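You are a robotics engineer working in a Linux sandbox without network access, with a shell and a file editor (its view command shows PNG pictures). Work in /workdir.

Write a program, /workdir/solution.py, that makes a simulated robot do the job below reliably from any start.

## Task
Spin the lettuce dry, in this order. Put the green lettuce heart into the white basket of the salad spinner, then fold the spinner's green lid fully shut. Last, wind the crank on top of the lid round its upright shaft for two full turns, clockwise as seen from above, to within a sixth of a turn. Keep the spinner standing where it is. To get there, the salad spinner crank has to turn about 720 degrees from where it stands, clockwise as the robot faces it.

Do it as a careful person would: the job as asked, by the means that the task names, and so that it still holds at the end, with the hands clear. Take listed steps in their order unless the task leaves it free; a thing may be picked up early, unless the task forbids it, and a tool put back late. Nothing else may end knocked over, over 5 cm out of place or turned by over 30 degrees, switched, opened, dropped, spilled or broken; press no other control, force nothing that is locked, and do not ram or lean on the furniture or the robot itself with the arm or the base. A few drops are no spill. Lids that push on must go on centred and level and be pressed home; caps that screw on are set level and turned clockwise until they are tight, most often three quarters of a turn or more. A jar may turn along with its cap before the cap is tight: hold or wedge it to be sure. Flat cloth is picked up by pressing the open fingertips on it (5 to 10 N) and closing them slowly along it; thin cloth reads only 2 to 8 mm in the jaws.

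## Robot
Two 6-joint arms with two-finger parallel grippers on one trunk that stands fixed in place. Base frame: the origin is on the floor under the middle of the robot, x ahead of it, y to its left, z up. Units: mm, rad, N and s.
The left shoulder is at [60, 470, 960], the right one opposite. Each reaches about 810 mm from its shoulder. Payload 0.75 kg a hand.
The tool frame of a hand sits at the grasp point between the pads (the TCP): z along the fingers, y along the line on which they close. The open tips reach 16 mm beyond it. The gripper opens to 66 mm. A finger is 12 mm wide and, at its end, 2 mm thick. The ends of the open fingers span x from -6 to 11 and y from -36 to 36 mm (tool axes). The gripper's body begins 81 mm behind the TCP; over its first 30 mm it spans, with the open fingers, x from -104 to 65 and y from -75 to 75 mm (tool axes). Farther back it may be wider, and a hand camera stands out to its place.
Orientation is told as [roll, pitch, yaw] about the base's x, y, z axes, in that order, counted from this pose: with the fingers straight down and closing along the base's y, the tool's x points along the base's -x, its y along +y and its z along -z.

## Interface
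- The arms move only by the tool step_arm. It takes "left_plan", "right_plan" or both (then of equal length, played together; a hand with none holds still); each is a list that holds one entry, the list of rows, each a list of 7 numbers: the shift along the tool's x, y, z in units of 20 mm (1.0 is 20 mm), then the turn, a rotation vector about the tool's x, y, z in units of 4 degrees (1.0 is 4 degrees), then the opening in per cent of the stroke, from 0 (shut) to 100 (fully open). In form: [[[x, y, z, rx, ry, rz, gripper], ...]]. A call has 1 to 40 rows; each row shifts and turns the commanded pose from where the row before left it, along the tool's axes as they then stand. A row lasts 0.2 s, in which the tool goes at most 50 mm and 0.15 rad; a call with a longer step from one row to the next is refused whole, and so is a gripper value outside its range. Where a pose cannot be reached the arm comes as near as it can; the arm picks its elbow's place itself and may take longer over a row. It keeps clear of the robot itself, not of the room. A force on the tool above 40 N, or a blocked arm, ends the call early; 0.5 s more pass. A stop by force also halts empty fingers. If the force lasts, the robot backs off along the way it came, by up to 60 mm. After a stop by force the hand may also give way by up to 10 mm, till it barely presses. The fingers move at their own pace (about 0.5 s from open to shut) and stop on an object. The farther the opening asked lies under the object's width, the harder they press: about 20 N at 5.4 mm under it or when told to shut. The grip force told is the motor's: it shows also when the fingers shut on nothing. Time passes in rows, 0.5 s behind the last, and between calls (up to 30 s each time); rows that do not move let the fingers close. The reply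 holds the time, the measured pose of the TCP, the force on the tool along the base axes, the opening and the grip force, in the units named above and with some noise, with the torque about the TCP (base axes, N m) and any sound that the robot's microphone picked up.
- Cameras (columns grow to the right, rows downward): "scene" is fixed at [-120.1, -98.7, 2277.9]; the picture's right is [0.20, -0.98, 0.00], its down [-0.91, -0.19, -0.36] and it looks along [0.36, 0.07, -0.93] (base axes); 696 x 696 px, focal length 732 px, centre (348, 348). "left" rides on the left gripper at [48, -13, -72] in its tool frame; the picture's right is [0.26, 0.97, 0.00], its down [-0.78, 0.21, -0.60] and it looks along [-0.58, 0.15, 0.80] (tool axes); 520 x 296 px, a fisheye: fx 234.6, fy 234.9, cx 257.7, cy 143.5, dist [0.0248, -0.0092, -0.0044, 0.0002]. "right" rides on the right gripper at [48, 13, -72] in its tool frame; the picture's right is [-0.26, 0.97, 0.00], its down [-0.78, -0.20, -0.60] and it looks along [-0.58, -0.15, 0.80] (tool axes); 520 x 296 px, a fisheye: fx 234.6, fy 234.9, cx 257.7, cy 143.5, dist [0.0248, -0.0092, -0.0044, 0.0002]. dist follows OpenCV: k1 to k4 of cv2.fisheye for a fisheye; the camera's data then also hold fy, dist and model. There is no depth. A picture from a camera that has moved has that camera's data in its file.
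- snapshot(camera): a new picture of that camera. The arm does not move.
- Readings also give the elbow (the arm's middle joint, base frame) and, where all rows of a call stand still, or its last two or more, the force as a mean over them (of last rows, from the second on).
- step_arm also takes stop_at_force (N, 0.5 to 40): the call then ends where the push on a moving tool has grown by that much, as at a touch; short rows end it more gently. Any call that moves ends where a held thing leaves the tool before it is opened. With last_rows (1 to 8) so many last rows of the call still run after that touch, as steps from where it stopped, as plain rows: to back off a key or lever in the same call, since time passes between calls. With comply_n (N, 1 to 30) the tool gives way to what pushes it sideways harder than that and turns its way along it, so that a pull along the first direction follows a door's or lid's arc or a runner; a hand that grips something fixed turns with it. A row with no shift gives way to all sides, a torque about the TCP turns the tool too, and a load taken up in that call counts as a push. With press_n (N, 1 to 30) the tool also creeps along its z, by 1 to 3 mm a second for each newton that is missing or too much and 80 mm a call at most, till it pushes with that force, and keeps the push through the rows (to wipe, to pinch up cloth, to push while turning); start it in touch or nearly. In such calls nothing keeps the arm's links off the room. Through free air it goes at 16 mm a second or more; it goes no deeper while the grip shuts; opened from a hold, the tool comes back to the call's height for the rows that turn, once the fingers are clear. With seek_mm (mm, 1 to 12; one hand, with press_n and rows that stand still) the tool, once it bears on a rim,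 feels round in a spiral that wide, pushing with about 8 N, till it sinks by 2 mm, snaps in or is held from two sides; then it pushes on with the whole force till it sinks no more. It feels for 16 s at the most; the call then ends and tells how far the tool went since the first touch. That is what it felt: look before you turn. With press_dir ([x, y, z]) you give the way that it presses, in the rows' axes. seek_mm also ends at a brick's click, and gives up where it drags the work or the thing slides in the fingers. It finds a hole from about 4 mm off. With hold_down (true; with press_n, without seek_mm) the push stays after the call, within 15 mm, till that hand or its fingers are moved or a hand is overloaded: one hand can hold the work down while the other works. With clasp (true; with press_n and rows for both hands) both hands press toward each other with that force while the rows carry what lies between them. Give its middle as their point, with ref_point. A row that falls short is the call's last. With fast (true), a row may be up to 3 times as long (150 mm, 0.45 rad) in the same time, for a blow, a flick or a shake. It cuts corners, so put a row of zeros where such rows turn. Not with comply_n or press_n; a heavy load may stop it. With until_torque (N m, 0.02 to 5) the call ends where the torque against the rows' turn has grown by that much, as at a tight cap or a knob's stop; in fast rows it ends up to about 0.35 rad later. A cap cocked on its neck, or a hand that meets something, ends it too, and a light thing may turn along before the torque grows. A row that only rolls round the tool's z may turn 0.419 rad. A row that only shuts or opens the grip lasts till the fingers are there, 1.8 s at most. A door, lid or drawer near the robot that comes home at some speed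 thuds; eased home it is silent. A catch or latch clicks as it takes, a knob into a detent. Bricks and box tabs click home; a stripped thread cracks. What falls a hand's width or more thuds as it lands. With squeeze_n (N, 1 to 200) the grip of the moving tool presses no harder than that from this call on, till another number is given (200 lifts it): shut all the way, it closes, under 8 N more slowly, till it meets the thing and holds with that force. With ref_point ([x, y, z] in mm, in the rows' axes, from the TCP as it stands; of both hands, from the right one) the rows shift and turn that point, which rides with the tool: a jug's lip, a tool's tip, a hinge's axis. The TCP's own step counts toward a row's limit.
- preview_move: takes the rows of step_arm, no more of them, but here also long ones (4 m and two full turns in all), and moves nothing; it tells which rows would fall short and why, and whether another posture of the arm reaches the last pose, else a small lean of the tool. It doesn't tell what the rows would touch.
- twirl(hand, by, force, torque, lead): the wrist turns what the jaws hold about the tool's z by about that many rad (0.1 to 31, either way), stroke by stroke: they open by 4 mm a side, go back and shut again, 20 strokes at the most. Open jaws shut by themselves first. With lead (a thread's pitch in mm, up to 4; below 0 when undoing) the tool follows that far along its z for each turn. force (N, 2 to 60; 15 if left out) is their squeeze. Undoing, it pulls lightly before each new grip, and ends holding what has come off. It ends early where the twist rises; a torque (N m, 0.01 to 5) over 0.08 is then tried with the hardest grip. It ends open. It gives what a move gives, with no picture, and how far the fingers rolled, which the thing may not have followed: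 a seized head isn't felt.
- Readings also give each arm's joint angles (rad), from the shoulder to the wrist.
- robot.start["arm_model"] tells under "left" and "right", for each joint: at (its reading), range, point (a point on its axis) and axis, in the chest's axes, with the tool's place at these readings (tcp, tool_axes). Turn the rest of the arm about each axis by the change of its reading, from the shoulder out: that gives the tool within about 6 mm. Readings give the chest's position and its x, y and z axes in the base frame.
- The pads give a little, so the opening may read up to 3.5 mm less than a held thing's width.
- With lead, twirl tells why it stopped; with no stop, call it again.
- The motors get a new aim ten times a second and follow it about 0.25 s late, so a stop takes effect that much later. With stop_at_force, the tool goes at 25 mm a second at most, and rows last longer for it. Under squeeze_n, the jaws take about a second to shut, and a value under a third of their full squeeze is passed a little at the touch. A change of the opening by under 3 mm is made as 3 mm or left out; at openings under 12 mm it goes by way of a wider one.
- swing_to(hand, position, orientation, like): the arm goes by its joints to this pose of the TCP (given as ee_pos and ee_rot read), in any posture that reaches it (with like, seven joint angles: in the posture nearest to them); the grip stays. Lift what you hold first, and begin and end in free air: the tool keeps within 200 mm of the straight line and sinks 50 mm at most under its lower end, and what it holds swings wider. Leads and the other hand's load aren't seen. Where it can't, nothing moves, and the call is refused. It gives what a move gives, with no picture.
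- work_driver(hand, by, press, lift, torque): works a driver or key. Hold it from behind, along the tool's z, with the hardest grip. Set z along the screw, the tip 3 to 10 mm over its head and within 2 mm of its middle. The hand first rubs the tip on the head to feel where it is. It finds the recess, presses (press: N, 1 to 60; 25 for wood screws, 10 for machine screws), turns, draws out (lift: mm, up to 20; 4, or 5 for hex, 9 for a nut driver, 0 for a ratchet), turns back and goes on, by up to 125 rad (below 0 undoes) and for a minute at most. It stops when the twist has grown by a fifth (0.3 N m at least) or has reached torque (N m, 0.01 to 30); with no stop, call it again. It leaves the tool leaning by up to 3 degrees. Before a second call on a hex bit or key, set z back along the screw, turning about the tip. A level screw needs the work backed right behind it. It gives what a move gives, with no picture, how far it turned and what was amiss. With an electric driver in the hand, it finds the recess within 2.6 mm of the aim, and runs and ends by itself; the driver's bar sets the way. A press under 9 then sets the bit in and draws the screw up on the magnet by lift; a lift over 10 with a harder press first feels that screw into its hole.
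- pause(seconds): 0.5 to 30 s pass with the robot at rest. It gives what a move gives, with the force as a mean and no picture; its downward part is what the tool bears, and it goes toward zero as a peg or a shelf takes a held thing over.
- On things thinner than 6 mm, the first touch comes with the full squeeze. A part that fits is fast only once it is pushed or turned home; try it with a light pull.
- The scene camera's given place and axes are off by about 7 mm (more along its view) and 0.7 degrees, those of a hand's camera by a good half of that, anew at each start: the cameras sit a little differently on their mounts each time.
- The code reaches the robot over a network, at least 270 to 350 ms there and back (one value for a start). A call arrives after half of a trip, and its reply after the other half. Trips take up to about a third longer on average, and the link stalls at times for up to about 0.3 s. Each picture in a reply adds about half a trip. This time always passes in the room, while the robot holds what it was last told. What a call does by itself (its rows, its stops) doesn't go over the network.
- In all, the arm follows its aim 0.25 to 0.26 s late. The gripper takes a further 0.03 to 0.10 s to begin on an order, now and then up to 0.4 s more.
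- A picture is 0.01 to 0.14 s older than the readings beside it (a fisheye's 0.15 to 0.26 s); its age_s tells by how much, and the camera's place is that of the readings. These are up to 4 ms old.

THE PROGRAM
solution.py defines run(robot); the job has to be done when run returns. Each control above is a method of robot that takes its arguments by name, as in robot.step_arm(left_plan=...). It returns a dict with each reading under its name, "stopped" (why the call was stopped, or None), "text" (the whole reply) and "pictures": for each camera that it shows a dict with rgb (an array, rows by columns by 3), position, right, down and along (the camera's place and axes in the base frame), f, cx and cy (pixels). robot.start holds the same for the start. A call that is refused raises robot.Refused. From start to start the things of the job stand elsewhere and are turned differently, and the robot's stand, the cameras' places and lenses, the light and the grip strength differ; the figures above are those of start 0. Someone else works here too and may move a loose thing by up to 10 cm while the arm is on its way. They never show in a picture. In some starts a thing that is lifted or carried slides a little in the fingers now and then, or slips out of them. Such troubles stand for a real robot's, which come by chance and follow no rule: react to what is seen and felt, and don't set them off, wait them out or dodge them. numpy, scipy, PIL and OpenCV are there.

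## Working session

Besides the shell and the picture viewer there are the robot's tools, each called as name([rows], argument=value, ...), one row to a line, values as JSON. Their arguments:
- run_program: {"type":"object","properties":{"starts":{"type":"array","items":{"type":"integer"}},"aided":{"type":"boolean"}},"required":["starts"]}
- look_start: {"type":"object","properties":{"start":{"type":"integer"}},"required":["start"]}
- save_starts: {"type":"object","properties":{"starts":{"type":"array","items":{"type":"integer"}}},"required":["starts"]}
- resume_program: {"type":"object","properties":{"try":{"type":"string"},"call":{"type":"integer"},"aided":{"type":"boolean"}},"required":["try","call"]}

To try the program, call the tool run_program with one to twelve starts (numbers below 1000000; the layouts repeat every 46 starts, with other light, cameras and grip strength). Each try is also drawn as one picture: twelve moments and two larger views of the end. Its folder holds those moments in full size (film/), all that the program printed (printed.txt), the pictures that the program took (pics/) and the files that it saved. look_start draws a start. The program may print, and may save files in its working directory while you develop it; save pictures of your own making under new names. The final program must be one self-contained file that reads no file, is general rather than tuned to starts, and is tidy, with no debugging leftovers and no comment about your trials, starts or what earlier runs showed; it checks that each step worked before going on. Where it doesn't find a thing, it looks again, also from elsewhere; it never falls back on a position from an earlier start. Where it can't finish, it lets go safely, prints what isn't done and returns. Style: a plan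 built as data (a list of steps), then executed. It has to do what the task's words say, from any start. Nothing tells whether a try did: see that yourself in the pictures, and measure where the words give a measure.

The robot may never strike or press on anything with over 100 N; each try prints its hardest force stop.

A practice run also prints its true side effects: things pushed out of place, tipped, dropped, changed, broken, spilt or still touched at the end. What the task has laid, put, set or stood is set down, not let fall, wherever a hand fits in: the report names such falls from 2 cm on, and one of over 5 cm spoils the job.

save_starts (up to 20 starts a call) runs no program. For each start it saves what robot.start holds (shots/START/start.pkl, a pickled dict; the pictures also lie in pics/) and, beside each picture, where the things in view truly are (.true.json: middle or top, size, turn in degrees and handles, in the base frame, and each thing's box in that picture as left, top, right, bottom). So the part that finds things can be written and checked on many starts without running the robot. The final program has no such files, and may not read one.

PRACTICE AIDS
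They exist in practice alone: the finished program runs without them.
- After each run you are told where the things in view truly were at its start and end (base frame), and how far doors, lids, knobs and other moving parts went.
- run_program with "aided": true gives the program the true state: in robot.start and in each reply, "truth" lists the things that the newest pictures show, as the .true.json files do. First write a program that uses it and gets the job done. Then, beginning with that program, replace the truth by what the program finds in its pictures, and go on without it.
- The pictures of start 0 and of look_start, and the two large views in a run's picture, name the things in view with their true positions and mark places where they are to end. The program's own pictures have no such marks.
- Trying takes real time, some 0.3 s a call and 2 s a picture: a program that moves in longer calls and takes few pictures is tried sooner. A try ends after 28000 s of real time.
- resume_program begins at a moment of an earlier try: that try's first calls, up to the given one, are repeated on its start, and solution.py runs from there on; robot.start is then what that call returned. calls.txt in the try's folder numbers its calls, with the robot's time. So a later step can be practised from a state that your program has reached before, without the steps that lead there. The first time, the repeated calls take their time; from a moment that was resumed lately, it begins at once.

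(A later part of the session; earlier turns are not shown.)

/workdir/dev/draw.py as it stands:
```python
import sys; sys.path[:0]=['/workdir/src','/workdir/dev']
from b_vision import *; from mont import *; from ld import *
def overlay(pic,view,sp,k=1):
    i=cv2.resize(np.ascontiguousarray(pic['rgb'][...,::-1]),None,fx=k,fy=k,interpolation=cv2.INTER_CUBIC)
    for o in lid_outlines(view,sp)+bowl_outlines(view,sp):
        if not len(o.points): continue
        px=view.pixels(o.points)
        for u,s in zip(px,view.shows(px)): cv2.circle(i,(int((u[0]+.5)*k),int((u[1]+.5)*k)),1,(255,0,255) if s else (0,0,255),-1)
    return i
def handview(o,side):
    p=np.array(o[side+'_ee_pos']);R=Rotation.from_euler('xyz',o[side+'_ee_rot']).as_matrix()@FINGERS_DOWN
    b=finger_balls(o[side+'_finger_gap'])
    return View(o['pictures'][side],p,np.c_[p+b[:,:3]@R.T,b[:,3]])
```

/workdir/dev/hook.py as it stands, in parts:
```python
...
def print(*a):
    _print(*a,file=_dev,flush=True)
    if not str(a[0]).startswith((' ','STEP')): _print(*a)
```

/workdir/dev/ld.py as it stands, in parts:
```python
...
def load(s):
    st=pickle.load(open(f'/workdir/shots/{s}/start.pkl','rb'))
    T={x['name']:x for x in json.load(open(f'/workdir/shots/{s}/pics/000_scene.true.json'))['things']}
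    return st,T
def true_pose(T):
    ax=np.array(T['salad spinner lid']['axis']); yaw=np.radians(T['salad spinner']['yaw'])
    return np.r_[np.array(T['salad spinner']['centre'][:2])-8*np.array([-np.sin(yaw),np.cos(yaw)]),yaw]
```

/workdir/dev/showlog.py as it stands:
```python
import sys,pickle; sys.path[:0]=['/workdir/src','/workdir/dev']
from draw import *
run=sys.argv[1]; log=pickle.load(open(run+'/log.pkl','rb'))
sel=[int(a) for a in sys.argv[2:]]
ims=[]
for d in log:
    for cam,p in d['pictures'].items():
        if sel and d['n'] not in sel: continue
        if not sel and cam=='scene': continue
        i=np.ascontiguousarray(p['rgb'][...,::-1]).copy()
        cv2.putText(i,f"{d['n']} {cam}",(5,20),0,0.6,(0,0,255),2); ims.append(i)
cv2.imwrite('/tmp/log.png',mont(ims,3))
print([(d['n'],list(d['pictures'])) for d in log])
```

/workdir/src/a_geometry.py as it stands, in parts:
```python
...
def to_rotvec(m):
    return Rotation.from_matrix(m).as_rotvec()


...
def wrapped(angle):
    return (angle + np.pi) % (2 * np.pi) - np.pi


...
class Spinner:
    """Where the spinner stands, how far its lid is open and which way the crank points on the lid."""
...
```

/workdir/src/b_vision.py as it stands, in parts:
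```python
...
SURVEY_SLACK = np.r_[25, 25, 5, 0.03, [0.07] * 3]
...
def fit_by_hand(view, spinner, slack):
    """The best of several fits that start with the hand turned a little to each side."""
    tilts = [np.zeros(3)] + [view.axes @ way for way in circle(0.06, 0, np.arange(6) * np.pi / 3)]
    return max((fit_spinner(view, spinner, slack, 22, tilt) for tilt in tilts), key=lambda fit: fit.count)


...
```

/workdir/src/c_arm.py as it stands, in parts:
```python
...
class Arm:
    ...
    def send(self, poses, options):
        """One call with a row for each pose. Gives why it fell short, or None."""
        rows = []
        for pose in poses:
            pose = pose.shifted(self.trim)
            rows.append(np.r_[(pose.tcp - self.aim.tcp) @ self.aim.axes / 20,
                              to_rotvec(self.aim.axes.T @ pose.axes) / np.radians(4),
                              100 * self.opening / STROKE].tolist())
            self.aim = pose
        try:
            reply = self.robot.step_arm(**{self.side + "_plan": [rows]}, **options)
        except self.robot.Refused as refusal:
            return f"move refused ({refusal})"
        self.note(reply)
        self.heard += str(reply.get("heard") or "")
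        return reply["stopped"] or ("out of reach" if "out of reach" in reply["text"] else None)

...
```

View /tmp/a.png

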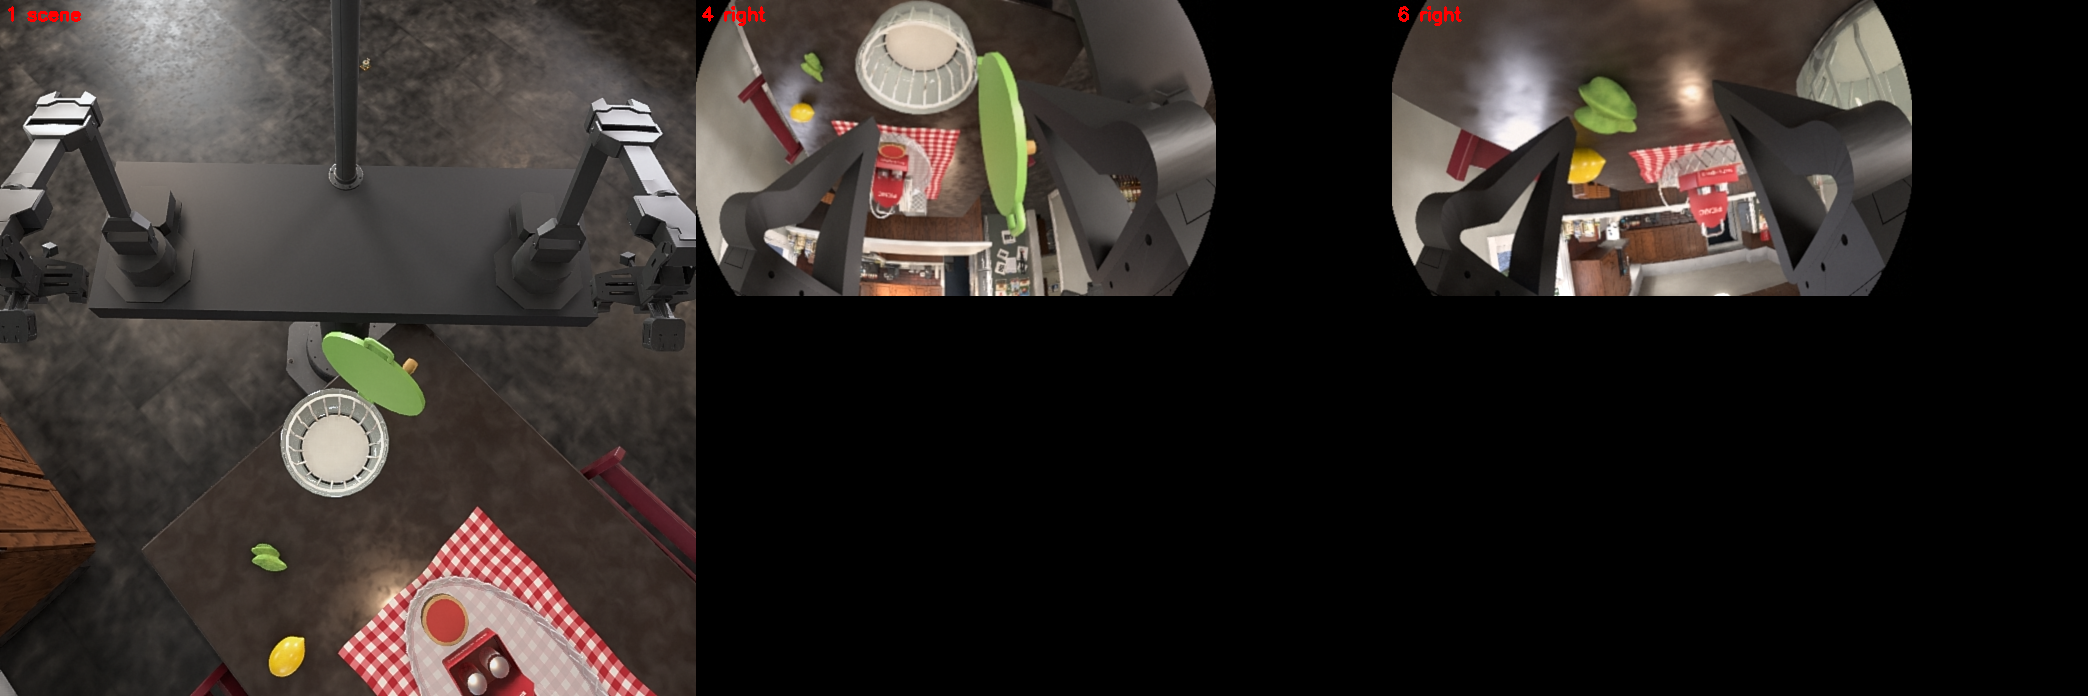

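```bash
cd /workdir && sed -n '16,64p' runs/009_start4/moves.txt | cut -c1-200 | sed 's/step_arm //'; python3 dev/showlog.py runs/009_start4 24 26 39 47 49 51 >/dev/null; cp /tmp/log.png /tmp/a.png; grep -n "truth" runs/009_start8/moves.txt | cut -d' ' -f1 | head -14 | tr '\n' ' '
```

```text
16 t28.6 right n2 [400.3, -220.7, 772.6] miss [ 1.5 -0.  -0.4] F[2.3, 1.6, 5.1] gap 66.1 []
17 t32.5 right n2 [399.5, -221.8, 771.3] miss [ 0.7 -1.1 -1.7] F[-2.1, -1.6, 3.8] gap 24.7 []
18 t34.8 right n7 [395.2, -225.3, 853.9] miss [ -3.6  -4.6 -19.1] F[0.0, -0.3, -9.3] gap 24.3 []
19 t36.0 right n2 [398.6, -221.5, 869.8] miss [-0.2 -0.8 -3.2] F[0.7, -0.9, -8.7] gap 24.3 []
20 t41.5 right n20 [479.2, -81.5, 954.7] miss [-0.9 -4.  -3.3] F[-14.1, -10.0, -0.3] gap 24.3 []
21 t45.6 left n16 [485.6, 47.0, 991.4] miss [-0.3  4.1 -4.9] F[-13.5, 9.3, 2.0] gap 66.1 []
22 t46.7 left n1 [486.1, 46.1, 992.3] miss [ 0.2  3.2 -4. ] F[-13.0, 8.1, 1.4] gap 66.1 []
23 t48.0 left n2 [485.5, 42.8, 995.5] miss [-0.4 -0.1 -0.8] F[-15.5, 9.7, 0.7] gap 66.1 []
24 truth e heart [478.0, -83.0, 949.0]    | spinner [450.0, 59.0, 806.0] 100.0 0  | ner lid 95.0   [[320.0, 36.0, 1139.0]] | r crank 0.0   [[267.0, 78.0, 995.0]] |  basket 0.1    | lemon [571.0, -307.
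25 t50.4 left n5 [496.4, -18.9, 984.1] miss [-0.3  0.4 -1.3] F[-17.2, 13.4, 0.7] gap 66.1 []
26 truth e heart [478.0, -83.0, 949.0]    | spinner [450.0, 59.0, 806.0] 100.0 0  | ner lid 95.0   [[320.0, 36.0, 1139.0]] | r crank 0.0   [[267.0, 78.0, 995.0]] |  basket 0.1    | lemon [571.0, -307.
27 t53.0 left n6 [501.1, -67.2, 964.7] miss [ 2.1  2.2 -0.4] F[-18.9, 17.7, 3.0] gap 66.1 []
28 t54.3 left n2 [498.5, -70.8, 963.3] miss [-0.5 -1.4 -1.8] F[-20.1, 18.0, 1.0] gap 66.1 []
29 t58.5 left n2 [496.2, -73.8, 962.2] miss [-2.8 -4.4 -2.9] F[-2.4, 2.3, 3.0] gap 26.6 []
30 t60.3 right n2 [481.1, -80.4, 953.6] miss [ 1.  -2.9 -4.4] F[-6.2, -4.0, 0.0] gap 66.1 []
31 t62.4 right n6 [482.6, -131.8, 989.6] miss [  2.9   1.9 -18.5] F[17.1, 9.9, -0.4] gap 66.1 []
32 t63.7 right n2 [477.8, -134.4, 1001.3] miss [-1.9 -0.7 -6.8] F[-0.1, 1.7, -7.4] gap 66.1 []
33 t65.8 left n6 [498.8, -1.8, 971.4] miss [ -0.4  -6.4 -23.8] F[20.6, -14.4, -4.0] gap 18.6 []
34 t67.1 left n2 [497.8, 4.3, 985.5] miss [-1.4 -0.3 -9.7] F[-0.4, -1.5, -8.3] gap 18.6 []
35 t71.7 right n18 [304.3, -468.8, 1156.0] miss [ 3.5  1.6 -2.6] F[9.5, 1.8, 6.9] gap 66.1 []
36 t77.3 left n21 [467.8, 65.4, 941.2] miss [ 0.8  2.4 -2.3] F[-21.5, 19.1, -5.2] gap 18.6 []
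37 t78.4 left n1 [467.8, 65.2, 941.2] miss [ 0.8  2.2 -2.3] F[-20.1, 18.8, -4.5] gap 18.6 []
38 t79.6 left n2 [467.9, 63.7, 942.7] miss [ 0.9  0.7 -0.8] F[-21.6, 20.7, -5.9] gap 18.6 []
39 truth e heart [474.0, 67.0, 932.0]    | spinner [450.0, 59.0, 806.0] 100.0 0  | ner lid 95.0   [[320.0, 36.0, 1139.0]] | r crank 0.0   [[267.0, 78.0, 995.0]] |  basket 0.1    | coaster [746.0, -30.
40 t83.0 left n7 [465.2, 47.9, 844.8] miss [3.6 1.2 3.9] F[4.0, -2.8, 6.7] gap 18.6 []
41 t84.2 left n2 [461.4, 45.9, 839.4] miss [-0.2 -0.8 -1.5] F[4.5, -4.3, 4.6] gap 18.6 []
42 t86.3 left n6 [460.9, 41.9, 799.1] miss [-0.7  1.4 -0.7] F[-8.8, 10.3, 5.5] gap 18.6 []
43 t87.8 left n2 [460.6, 40.6, 797.8] miss [-1.   0.1 -2. ] F[-9.8, 11.0, 3.5] gap 60.0 []
44 t90.6 left n10 [456.2, 59.5, 906.4] miss [ -5.2  -1.6 -30.4] F[0.4, -1.4, -8.4] gap 60.0 []
45 t91.8 left n2 [460.5, 60.0, 937.4] miss [-0.9 -1.1  0.6] F[-6.2, 4.5, -7.5] gap 60.0 []
46 t97.7 left n24 [459.5, 90.5, 961.9] miss [ 0.4 -0.1 -2.5] F[-24.5, 17.2, -5.2] gap 65.7 []
47 truth e heart [459.0, 75.0, 774.0]    | spinner [450.0, 59.0, 806.0] 100.0 0  | ner lid 95.0   [[320.0, 36.0, 1139.0]] | r crank 0.0   [[267.0, 78.0, 995.0]] |  basket 0.1    | coaster [746.0, -30.
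48 t104.0 left n22 [234.2, 150.6, 1154.4] miss [-0.1 -0.6  1.9] F[1.3, 3.5, 1.5] gap 65.7 []
49 truth e heart [459.0, 75.0, 774.0]    | spinner [450.0, 59.0, 806.0] 100.0 0  | ner lid 95.0   [[320.0, 36.0, 1139.0]] | r crank 0.0   [[267.0, 78.0, 995.0]]
50 t108.5 left n12 [191.1, 67.0, 978.8] miss [ 0.9 -0.2  0.5] F[-1.2, -1.6, 4.6] gap 58.9 []
51 truth e heart [459.0, 75.0, 774.0]    | spinner [450.0, 59.0, 806.0] 100.0 0  | ner lid 95.0   [[320.0, 36.0, 1139.0]] | r crank 0.0   [[267.0, 78.0, 995.0]] |  basket 0.1   
52 t111.1 left n4 [246.8, 72.4, 971.6] miss [  0.5  -0.5 -12.6] F[-1.8, -14.4, -6.8] gap 58.9 []
53 t112.4 left n2 [246.8, 72.1, 979.5] miss [ 0.5 -0.8 -4.7] F[-0.2, -14.8, -8.6] gap 58.9 []
54 t114.1 left n4 [273.6, 75.7, 981.8] miss [-0.4 -0.9 -4.5] F[-0.8, -15.8, -9.0] gap 58.9 []
55 t115.4 left n2 [274.5, 76.5, 984.9] miss [ 0.5 -0.1 -1.4] F[-0.4, -15.1, -9.6] gap 58.9 []
56 t119.3 left n2 [275.0, 77.0, 985.0] miss [ 1.   0.4 -1.3] F[-1.1, -3.0, -0.8] gap 19.4 []
57 t125.1 left n32 [413.7, 100.8, 987.3] miss [-45.2  -8.7  57.7] F[0.5, 0.7, 0.5] gap 0.0 ['heard: click', 'stopped in row 23 (left hand): the held thing left the tool; the commanded pose is
58 t126.8 left n2 [413.3, 100.5, 986.7] miss [-0.4 -0.3 -0.6] F[1.0, -3.2, 1.7] gap 50.5 []
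59 t128.4 left n4 [412.6, 101.7, 1024.9] miss [ -1.3  -1.6 -17.3] F[-0.2, -1.7, -8.6] gap 50.5 []
60 t129.7 left n2 [414.2, 102.6, 1039.1] miss [ 0.3 -0.7 -3.1] F[-0.7, -1.8, -8.7] gap 50.5 []
61 t130.8 left swing_to n0 [414.0, 102.3, 1037.8] miss [ 0.1 -1.  -4.4] F[0.2, 0.1, 3.7] gap 50.5 []
62 t135.6 left n19 [304.6, 468.2, 1152.6] miss [ 4.4 -1.3 -5.8] F[11.9, -0.7, 10.9] gap 50.5 []
63 truth e heart [457.0, 74.0, 774.0]    | spinner [435.0, 69.0, 806.0] 87.0 0  | ner lid -0.0   [[583.0, 61.0, 866.0]] | r crank -17.6   [[460.0, 115.0, 923.0]]
64 t140.6 left n14 [432.2, 95.0, 1057.0] miss [-0.5  4.1 -7.7] F[-14.5, 11.9, -5.5] gap 66.1 []
1:1 2:2 4:4 7:7 9:9 12:12 21:21 24:24 37:37 45:45 47:47 49:49 63:63 65:65 
```

View /tmp/a.png

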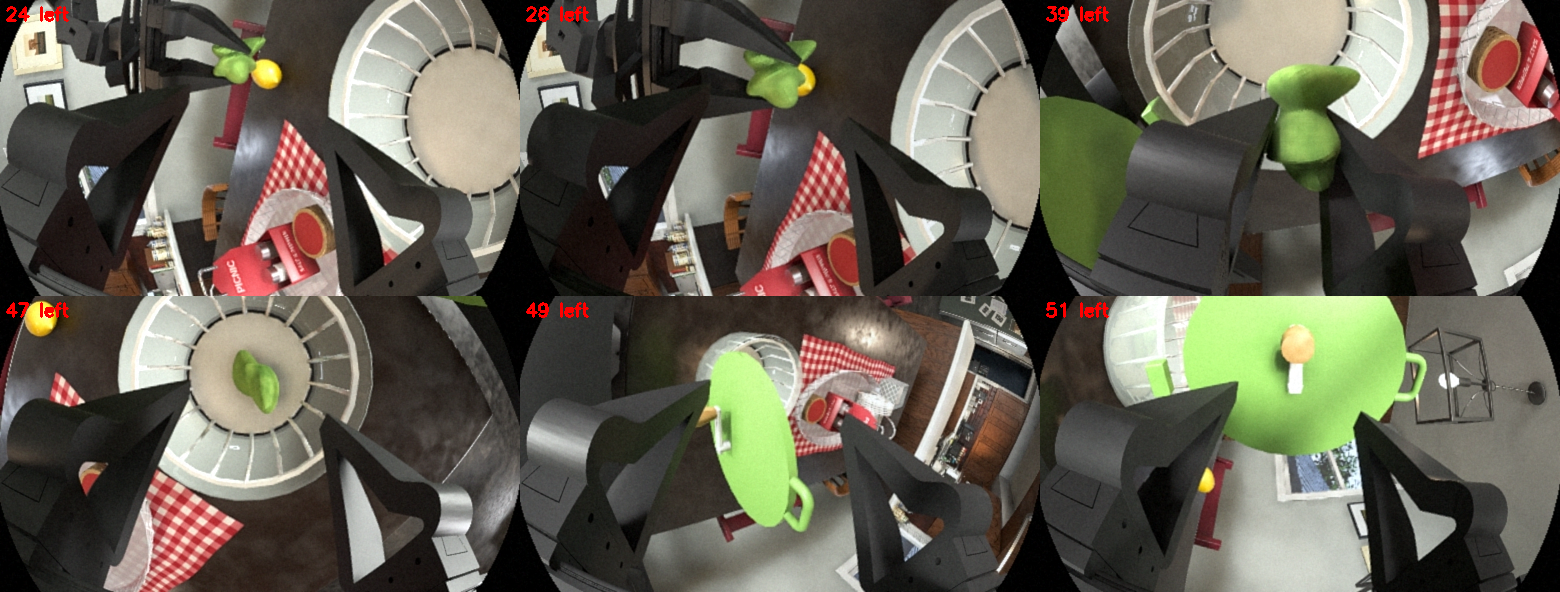

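View /workdir/runs/009_start4/film.png

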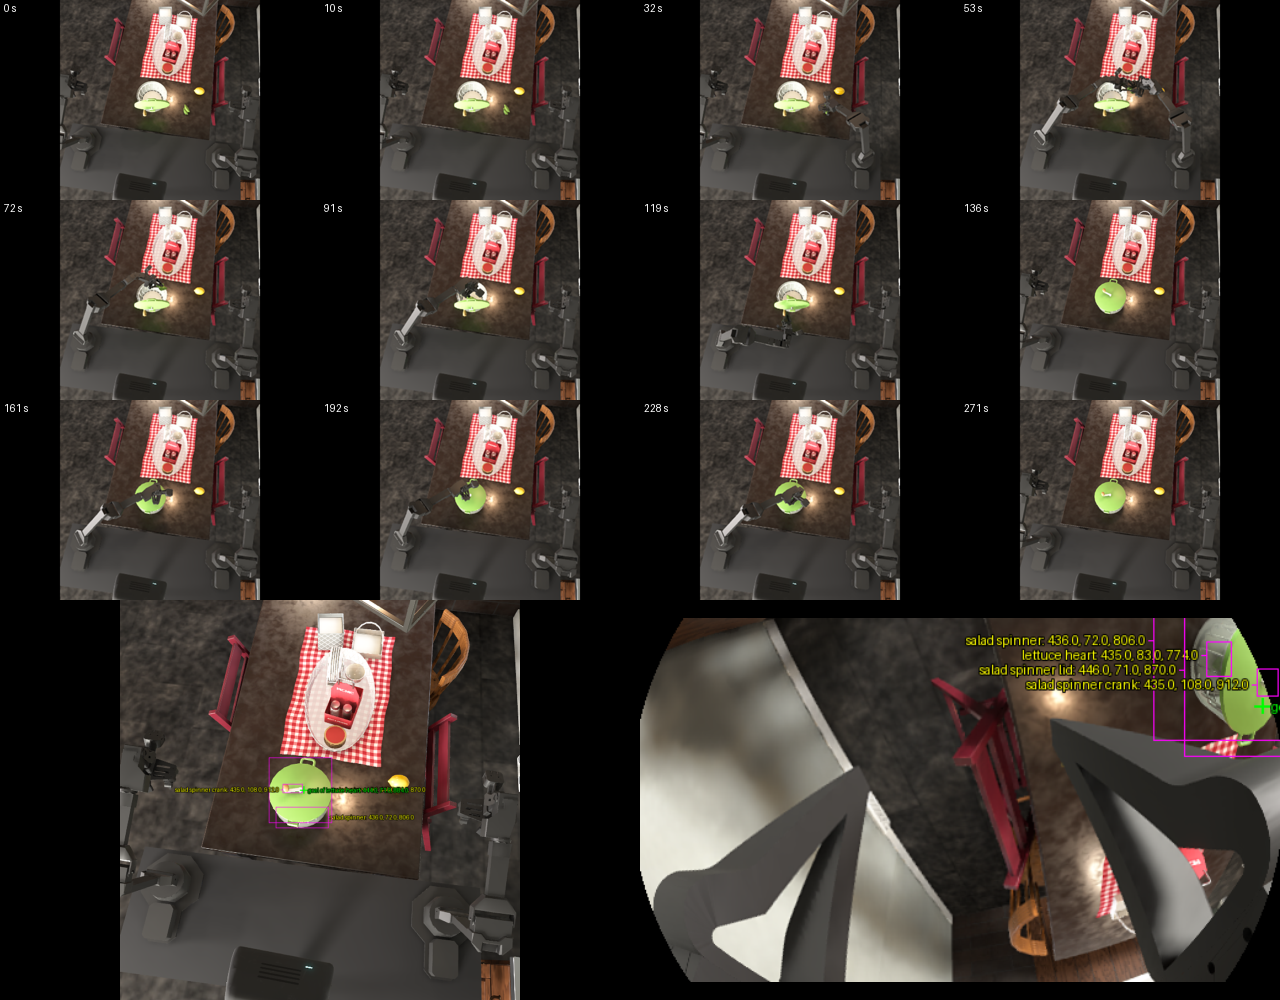

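```bash
cd /workdir && sed -n '18,30p;52,60p' runs/009_start8/moves.txt | cut -c1-150 | sed 's/step_arm //'; cat > dev/t_fits.py <<'E'
import sys,pickle,time; sys.path[:0]=['/workdir/src','/workdir/dev']
from e_job import *; from draw import *
np.set_printoptions(legacy='1.25',suppress=True)
for run in sys.argv[1:]:
  log=pickle.load(open(run+'/log.pkl','rb')); ims=[]; print(run)
  for d in log:
    cam=list(d['pictures'])[0]
    if cam=='scene' or not d['spinner'] or not d['spinner']['lid']: continue
    T={t['name']:t for t in d['truth']}
    if 'salad spinner lid' not in T or 'salad spinner' not in T: continue
    x,y,yaw=true_pose(T); sp=Spinner(**d['spinner']); v=handview(d,cam)
    f=fit_by_hand(v,sp,SURVEY_SLACK); tilt=np.degrees(to_rotvec(f.view.axes@v.axes.T))
    if f.count>50: print(d['n'],cam,np.round(d[cam+'_ee_pos']),'prior',(sp.at-[x,y,0]).round(),np.degrees(wrapped(sp.yaw-yaw)).round(1),'off',(f.spinner.at-[x,y,0]).round(),'tilt',tilt.round(1),'yaw',np.degrees(wrapped(f.spinner.yaw-yaw)).round(1),round(f.lid_share,2),round(f.bowl_share,2),f.count)
E
python3 dev/t_fits.py runs/009_start8 runs/009_start4 runs/009_start2 runs/008_start0
```

```text
18 t40.0 right n25 [360.5, 103.2, 942.7] miss [-0.2 -0.3 -3.4] F[0.2, 7.0, 4.1] gap 26.7 []
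19 t44.9 left n19 [402.4, 187.7, 1024.1] miss [-1.1  3.1 -1.4] F[-16.1, 8.2, -3.2] gap 65.9 []
20 t45.9 left n1 [402.4, 187.1, 1024.6] miss [-1.1  2.5 -0.9] F[-16.3, 6.5, -3.3] gap 65.9 []
21 truth e heart [372.0, 98.0, 939.0]    | spinner [346.0, -2.0, 806.0] 174.0 0  | ner lid 95.0   [[333.0, -133.0, 1139.0]] | r crank 0.0   [[278.0, -
22 t48.2 left n5 [398.1, 130.5, 977.1] miss [-2.4  3.7 -1.9] F[-16.1, 9.6, -1.3] gap 65.9 []
23 t49.5 left n2 [402.3, 126.6, 978.2] miss [ 1.8 -0.2 -0.8] F[-18.0, 9.0, -2.0] gap 65.9 []
24 truth e heart [372.0, 98.0, 939.0]    | spinner [346.0, -2.0, 806.0] 174.0 0  | ner lid 95.0   [[333.0, -133.0, 1139.0]] | r crank 0.0   [[278.0, -
25 t52.1 left n6 [378.6, 94.0, 948.6] miss [ 5.6 -0.9  3.9] F[4.0, -0.9, 5.8] gap 65.9 []
26 t53.3 left n2 [374.2, 94.3, 940.9] miss [ 1.2 -0.6 -3.8] F[6.7, -2.7, 4.2] gap 65.9 []
27 t57.2 left n2 [372.9, 94.1, 940.1] miss [-0.1 -0.8 -4.6] F[4.7, -2.9, 1.3] gap 25.3 []
28 t58.7 right n2 [361.2, 101.8, 936.4] miss [ 0.5 -1.7 -9.7] F[-3.0, -14.9, 0.6] gap 65.8 []
29 t60.8 right n6 [294.7, 75.7, 939.6] miss [  2.1  -1.3 -25.8] F[2.9, 23.7, -5.5] gap 65.8 []
30 t62.0 right n2 [292.3, 75.4, 955.5] miss [-0.3 -1.6 -9.9] F[0.3, -2.4, -8.9] gap 65.8 []
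52 t107.4 left n4 [310.3, -136.6, 1149.7] miss [0.5 0.3 0.5] F[-13.0, 27.3, -13.4] gap 36.5 []
53 t110.9 left n2 [313.3, -137.3, 1147.3] miss [ 3.5 -0.4 -1.9] F[7.9, -12.0, 11.9] gap 10.2 []
54 t118.1 left n32 [335.6, 143.5, 900.4] miss [1.2 2.6 4.1] F[-9.1, 8.8, 9.0] gap 6.6 []
55 t120.6 left n7 [335.7, 144.5, 879.9] miss [1.3 3.5 4.4] F[-8.6, 11.0, 10.0] gap 6.2 []
56 t121.8 left n2 [336.6, 143.8, 877.2] miss [2.2 2.8 5.7] F[-8.1, 9.8, 10.8] gap 6.2 []
57 t123.1 left n2 [336.8, 143.9, 872.7] miss [2.4 2.9 5.2] F[-6.2, 11.6, 10.0] gap 6.2 []
58 t124.3 left n2 [337.0, 143.8, 868.2] miss [2.6 2.8 4.7] F[-8.5, 8.9, 9.9] gap 6.2 ['heard: click']
59 t125.8 left n2 [338.4, 144.3, 866.7] miss [4.  3.3 3.2] F[-2.8, 7.3, 3.0] gap 22.1 []
60 t127.4 left n4 [330.0, 192.3, 864.1] miss [ 4.1 -2.7  6.3] F[6.1, -3.9, 1.5] gap 22.1 []
runs/009_start8
4 left [ 174.   95. 1097.] prior [ 9. -2.  0.] -0.0 off [-18.   1.   0.] tilt [ 4.6 -1.4 -1.6] yaw 0.4 0.85 0.81 175
7 right [ 247. -241. 1161.] prior [-18.   1.   0.] 0.4 off [ 0. -3.  0.] tilt [0.  0.4 2.2] yaw 0.4 0.79 0.8 100
45 left [339.   9. 954.] prior [-13.  -4.   1.] 0.4 off [ -7. -12.   8.] tilt [ 4.   0.6 -0. ] yaw 0.4 0.0 0.85 71
47 left [ 115.  -20. 1095.] prior [-13.  -4.   1.] 0.4 off [-27.  -3.   2.] tilt [ 4.  -1.9 -1.6] yaw 0.7 0.9 0.81 185
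49 left [ 292.  -76. 1180.] prior [-27.  -3.   1.] 0.7 off [-18.  -0.  15.] tilt [ 4.4 -2.3 -2.1] yaw 1.1 0.83 0.83 151
runs/009_start4
4 left [ 282.  217. 1163.] prior [-5. 15. -0.] 0.3 off [ 4. -4. -1.] tilt [ 1.5 -2.6  1.7] yaw 0.2 0.66 0.66 132
7 right [ 298. -144. 1133.] prior [ 4. -4. -1.] 0.2 off [-2. -8.  3.] tilt [ 1.9  1.3 -3.2] yaw 0.7 0.9 0.71 143
39 left [468.  64. 943.] prior [ 4. -4. -1.] 0.2 off [-3. -8. -8.] tilt [ 1.7 -1.5  0.7] yaw 0.1 0.45 0.87 67
47 left [460.  90. 962.] prior [-1. -6. -8.] 0.2 off [ 2.  3. -8.] tilt [ 2.8 -1.1  0.1] yaw 0.2 0.1 0.93 97
49 left [ 234.  151. 1154.] prior [-1. -6. -8.] 0.2 off [  2.   1. -10.] tilt [ 0.4 -2.8  0.6] yaw -0.1 0.87 0.84 129
51 left [191.  67. 979.] prior [  3.   0. -10.] -0.1 off [ 20.  18. -14.] tilt [-2.2  0.6  0.6] yaw -0.6 0.77 0.5 65
runs/009_start2
4 right [ 301. -223. 1112.] prior [-2. 15.  0.] 0.5 off [  2. -10.  -1.] tilt [3.2 0.1 1.6] yaw 0.5 0.96 0.97 218
19 right [ 392. -106.  922.] prior [  2. -10.  -1.] 0.5 off [ 3. -4.  1.] tilt [3.2 0.7 0.3] yaw 0.4 0.2 0.73 55
27 right [ 412. -127.  963.] prior [ 3. -8.  1.] 0.5 off [-1. -4. -2.] tilt [4.1 0.1 0.6] yaw 0.4 0.35 0.9 98
29 right [ 226.  -46. 1106.] prior [ 3. -8.  1.] 0.5 off [  8. -17.   5.] tilt [1.  1.7 0.4] yaw 0.5 0.84 0.78 172
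31 right [ 444.  -46. 1189.] prior [  8. -17.   5.] 0.5 off [ 0. -3. -5.] tilt [ 2.9 -0.4  1.2] yaw 0.4 0.82 0.94 164
runs/008_start0
4 right [ 332. -169. 1123.] prior [-5. 13.  0.] 0.6 off [5. 1. 1.] tilt [ 1.5 -1.3  2. ] yaw 0.5 0.74 0.93 178
19 right [365.  88. 925.] prior [5. 1. 1.] 0.5 off [ 1.  6. -5.] tilt [1.4 0.8 2.5] yaw 0.0 0.25 0.76 53
34 left [ 178.   -3. 1076.] prior [-5. 13.  0.] 0.6 off [-8. -1.  5.] tilt [-1.3  1.2  4.5] yaw -0.1 0.92 0.92 201
36 left [ 458.   38. 1177.] prior [-8. -1.  5.] -0.1 off [-1.  4.  5.] tilt [-0.3  4.2  1.8] yaw -0.3 0.94 0.86 159
```

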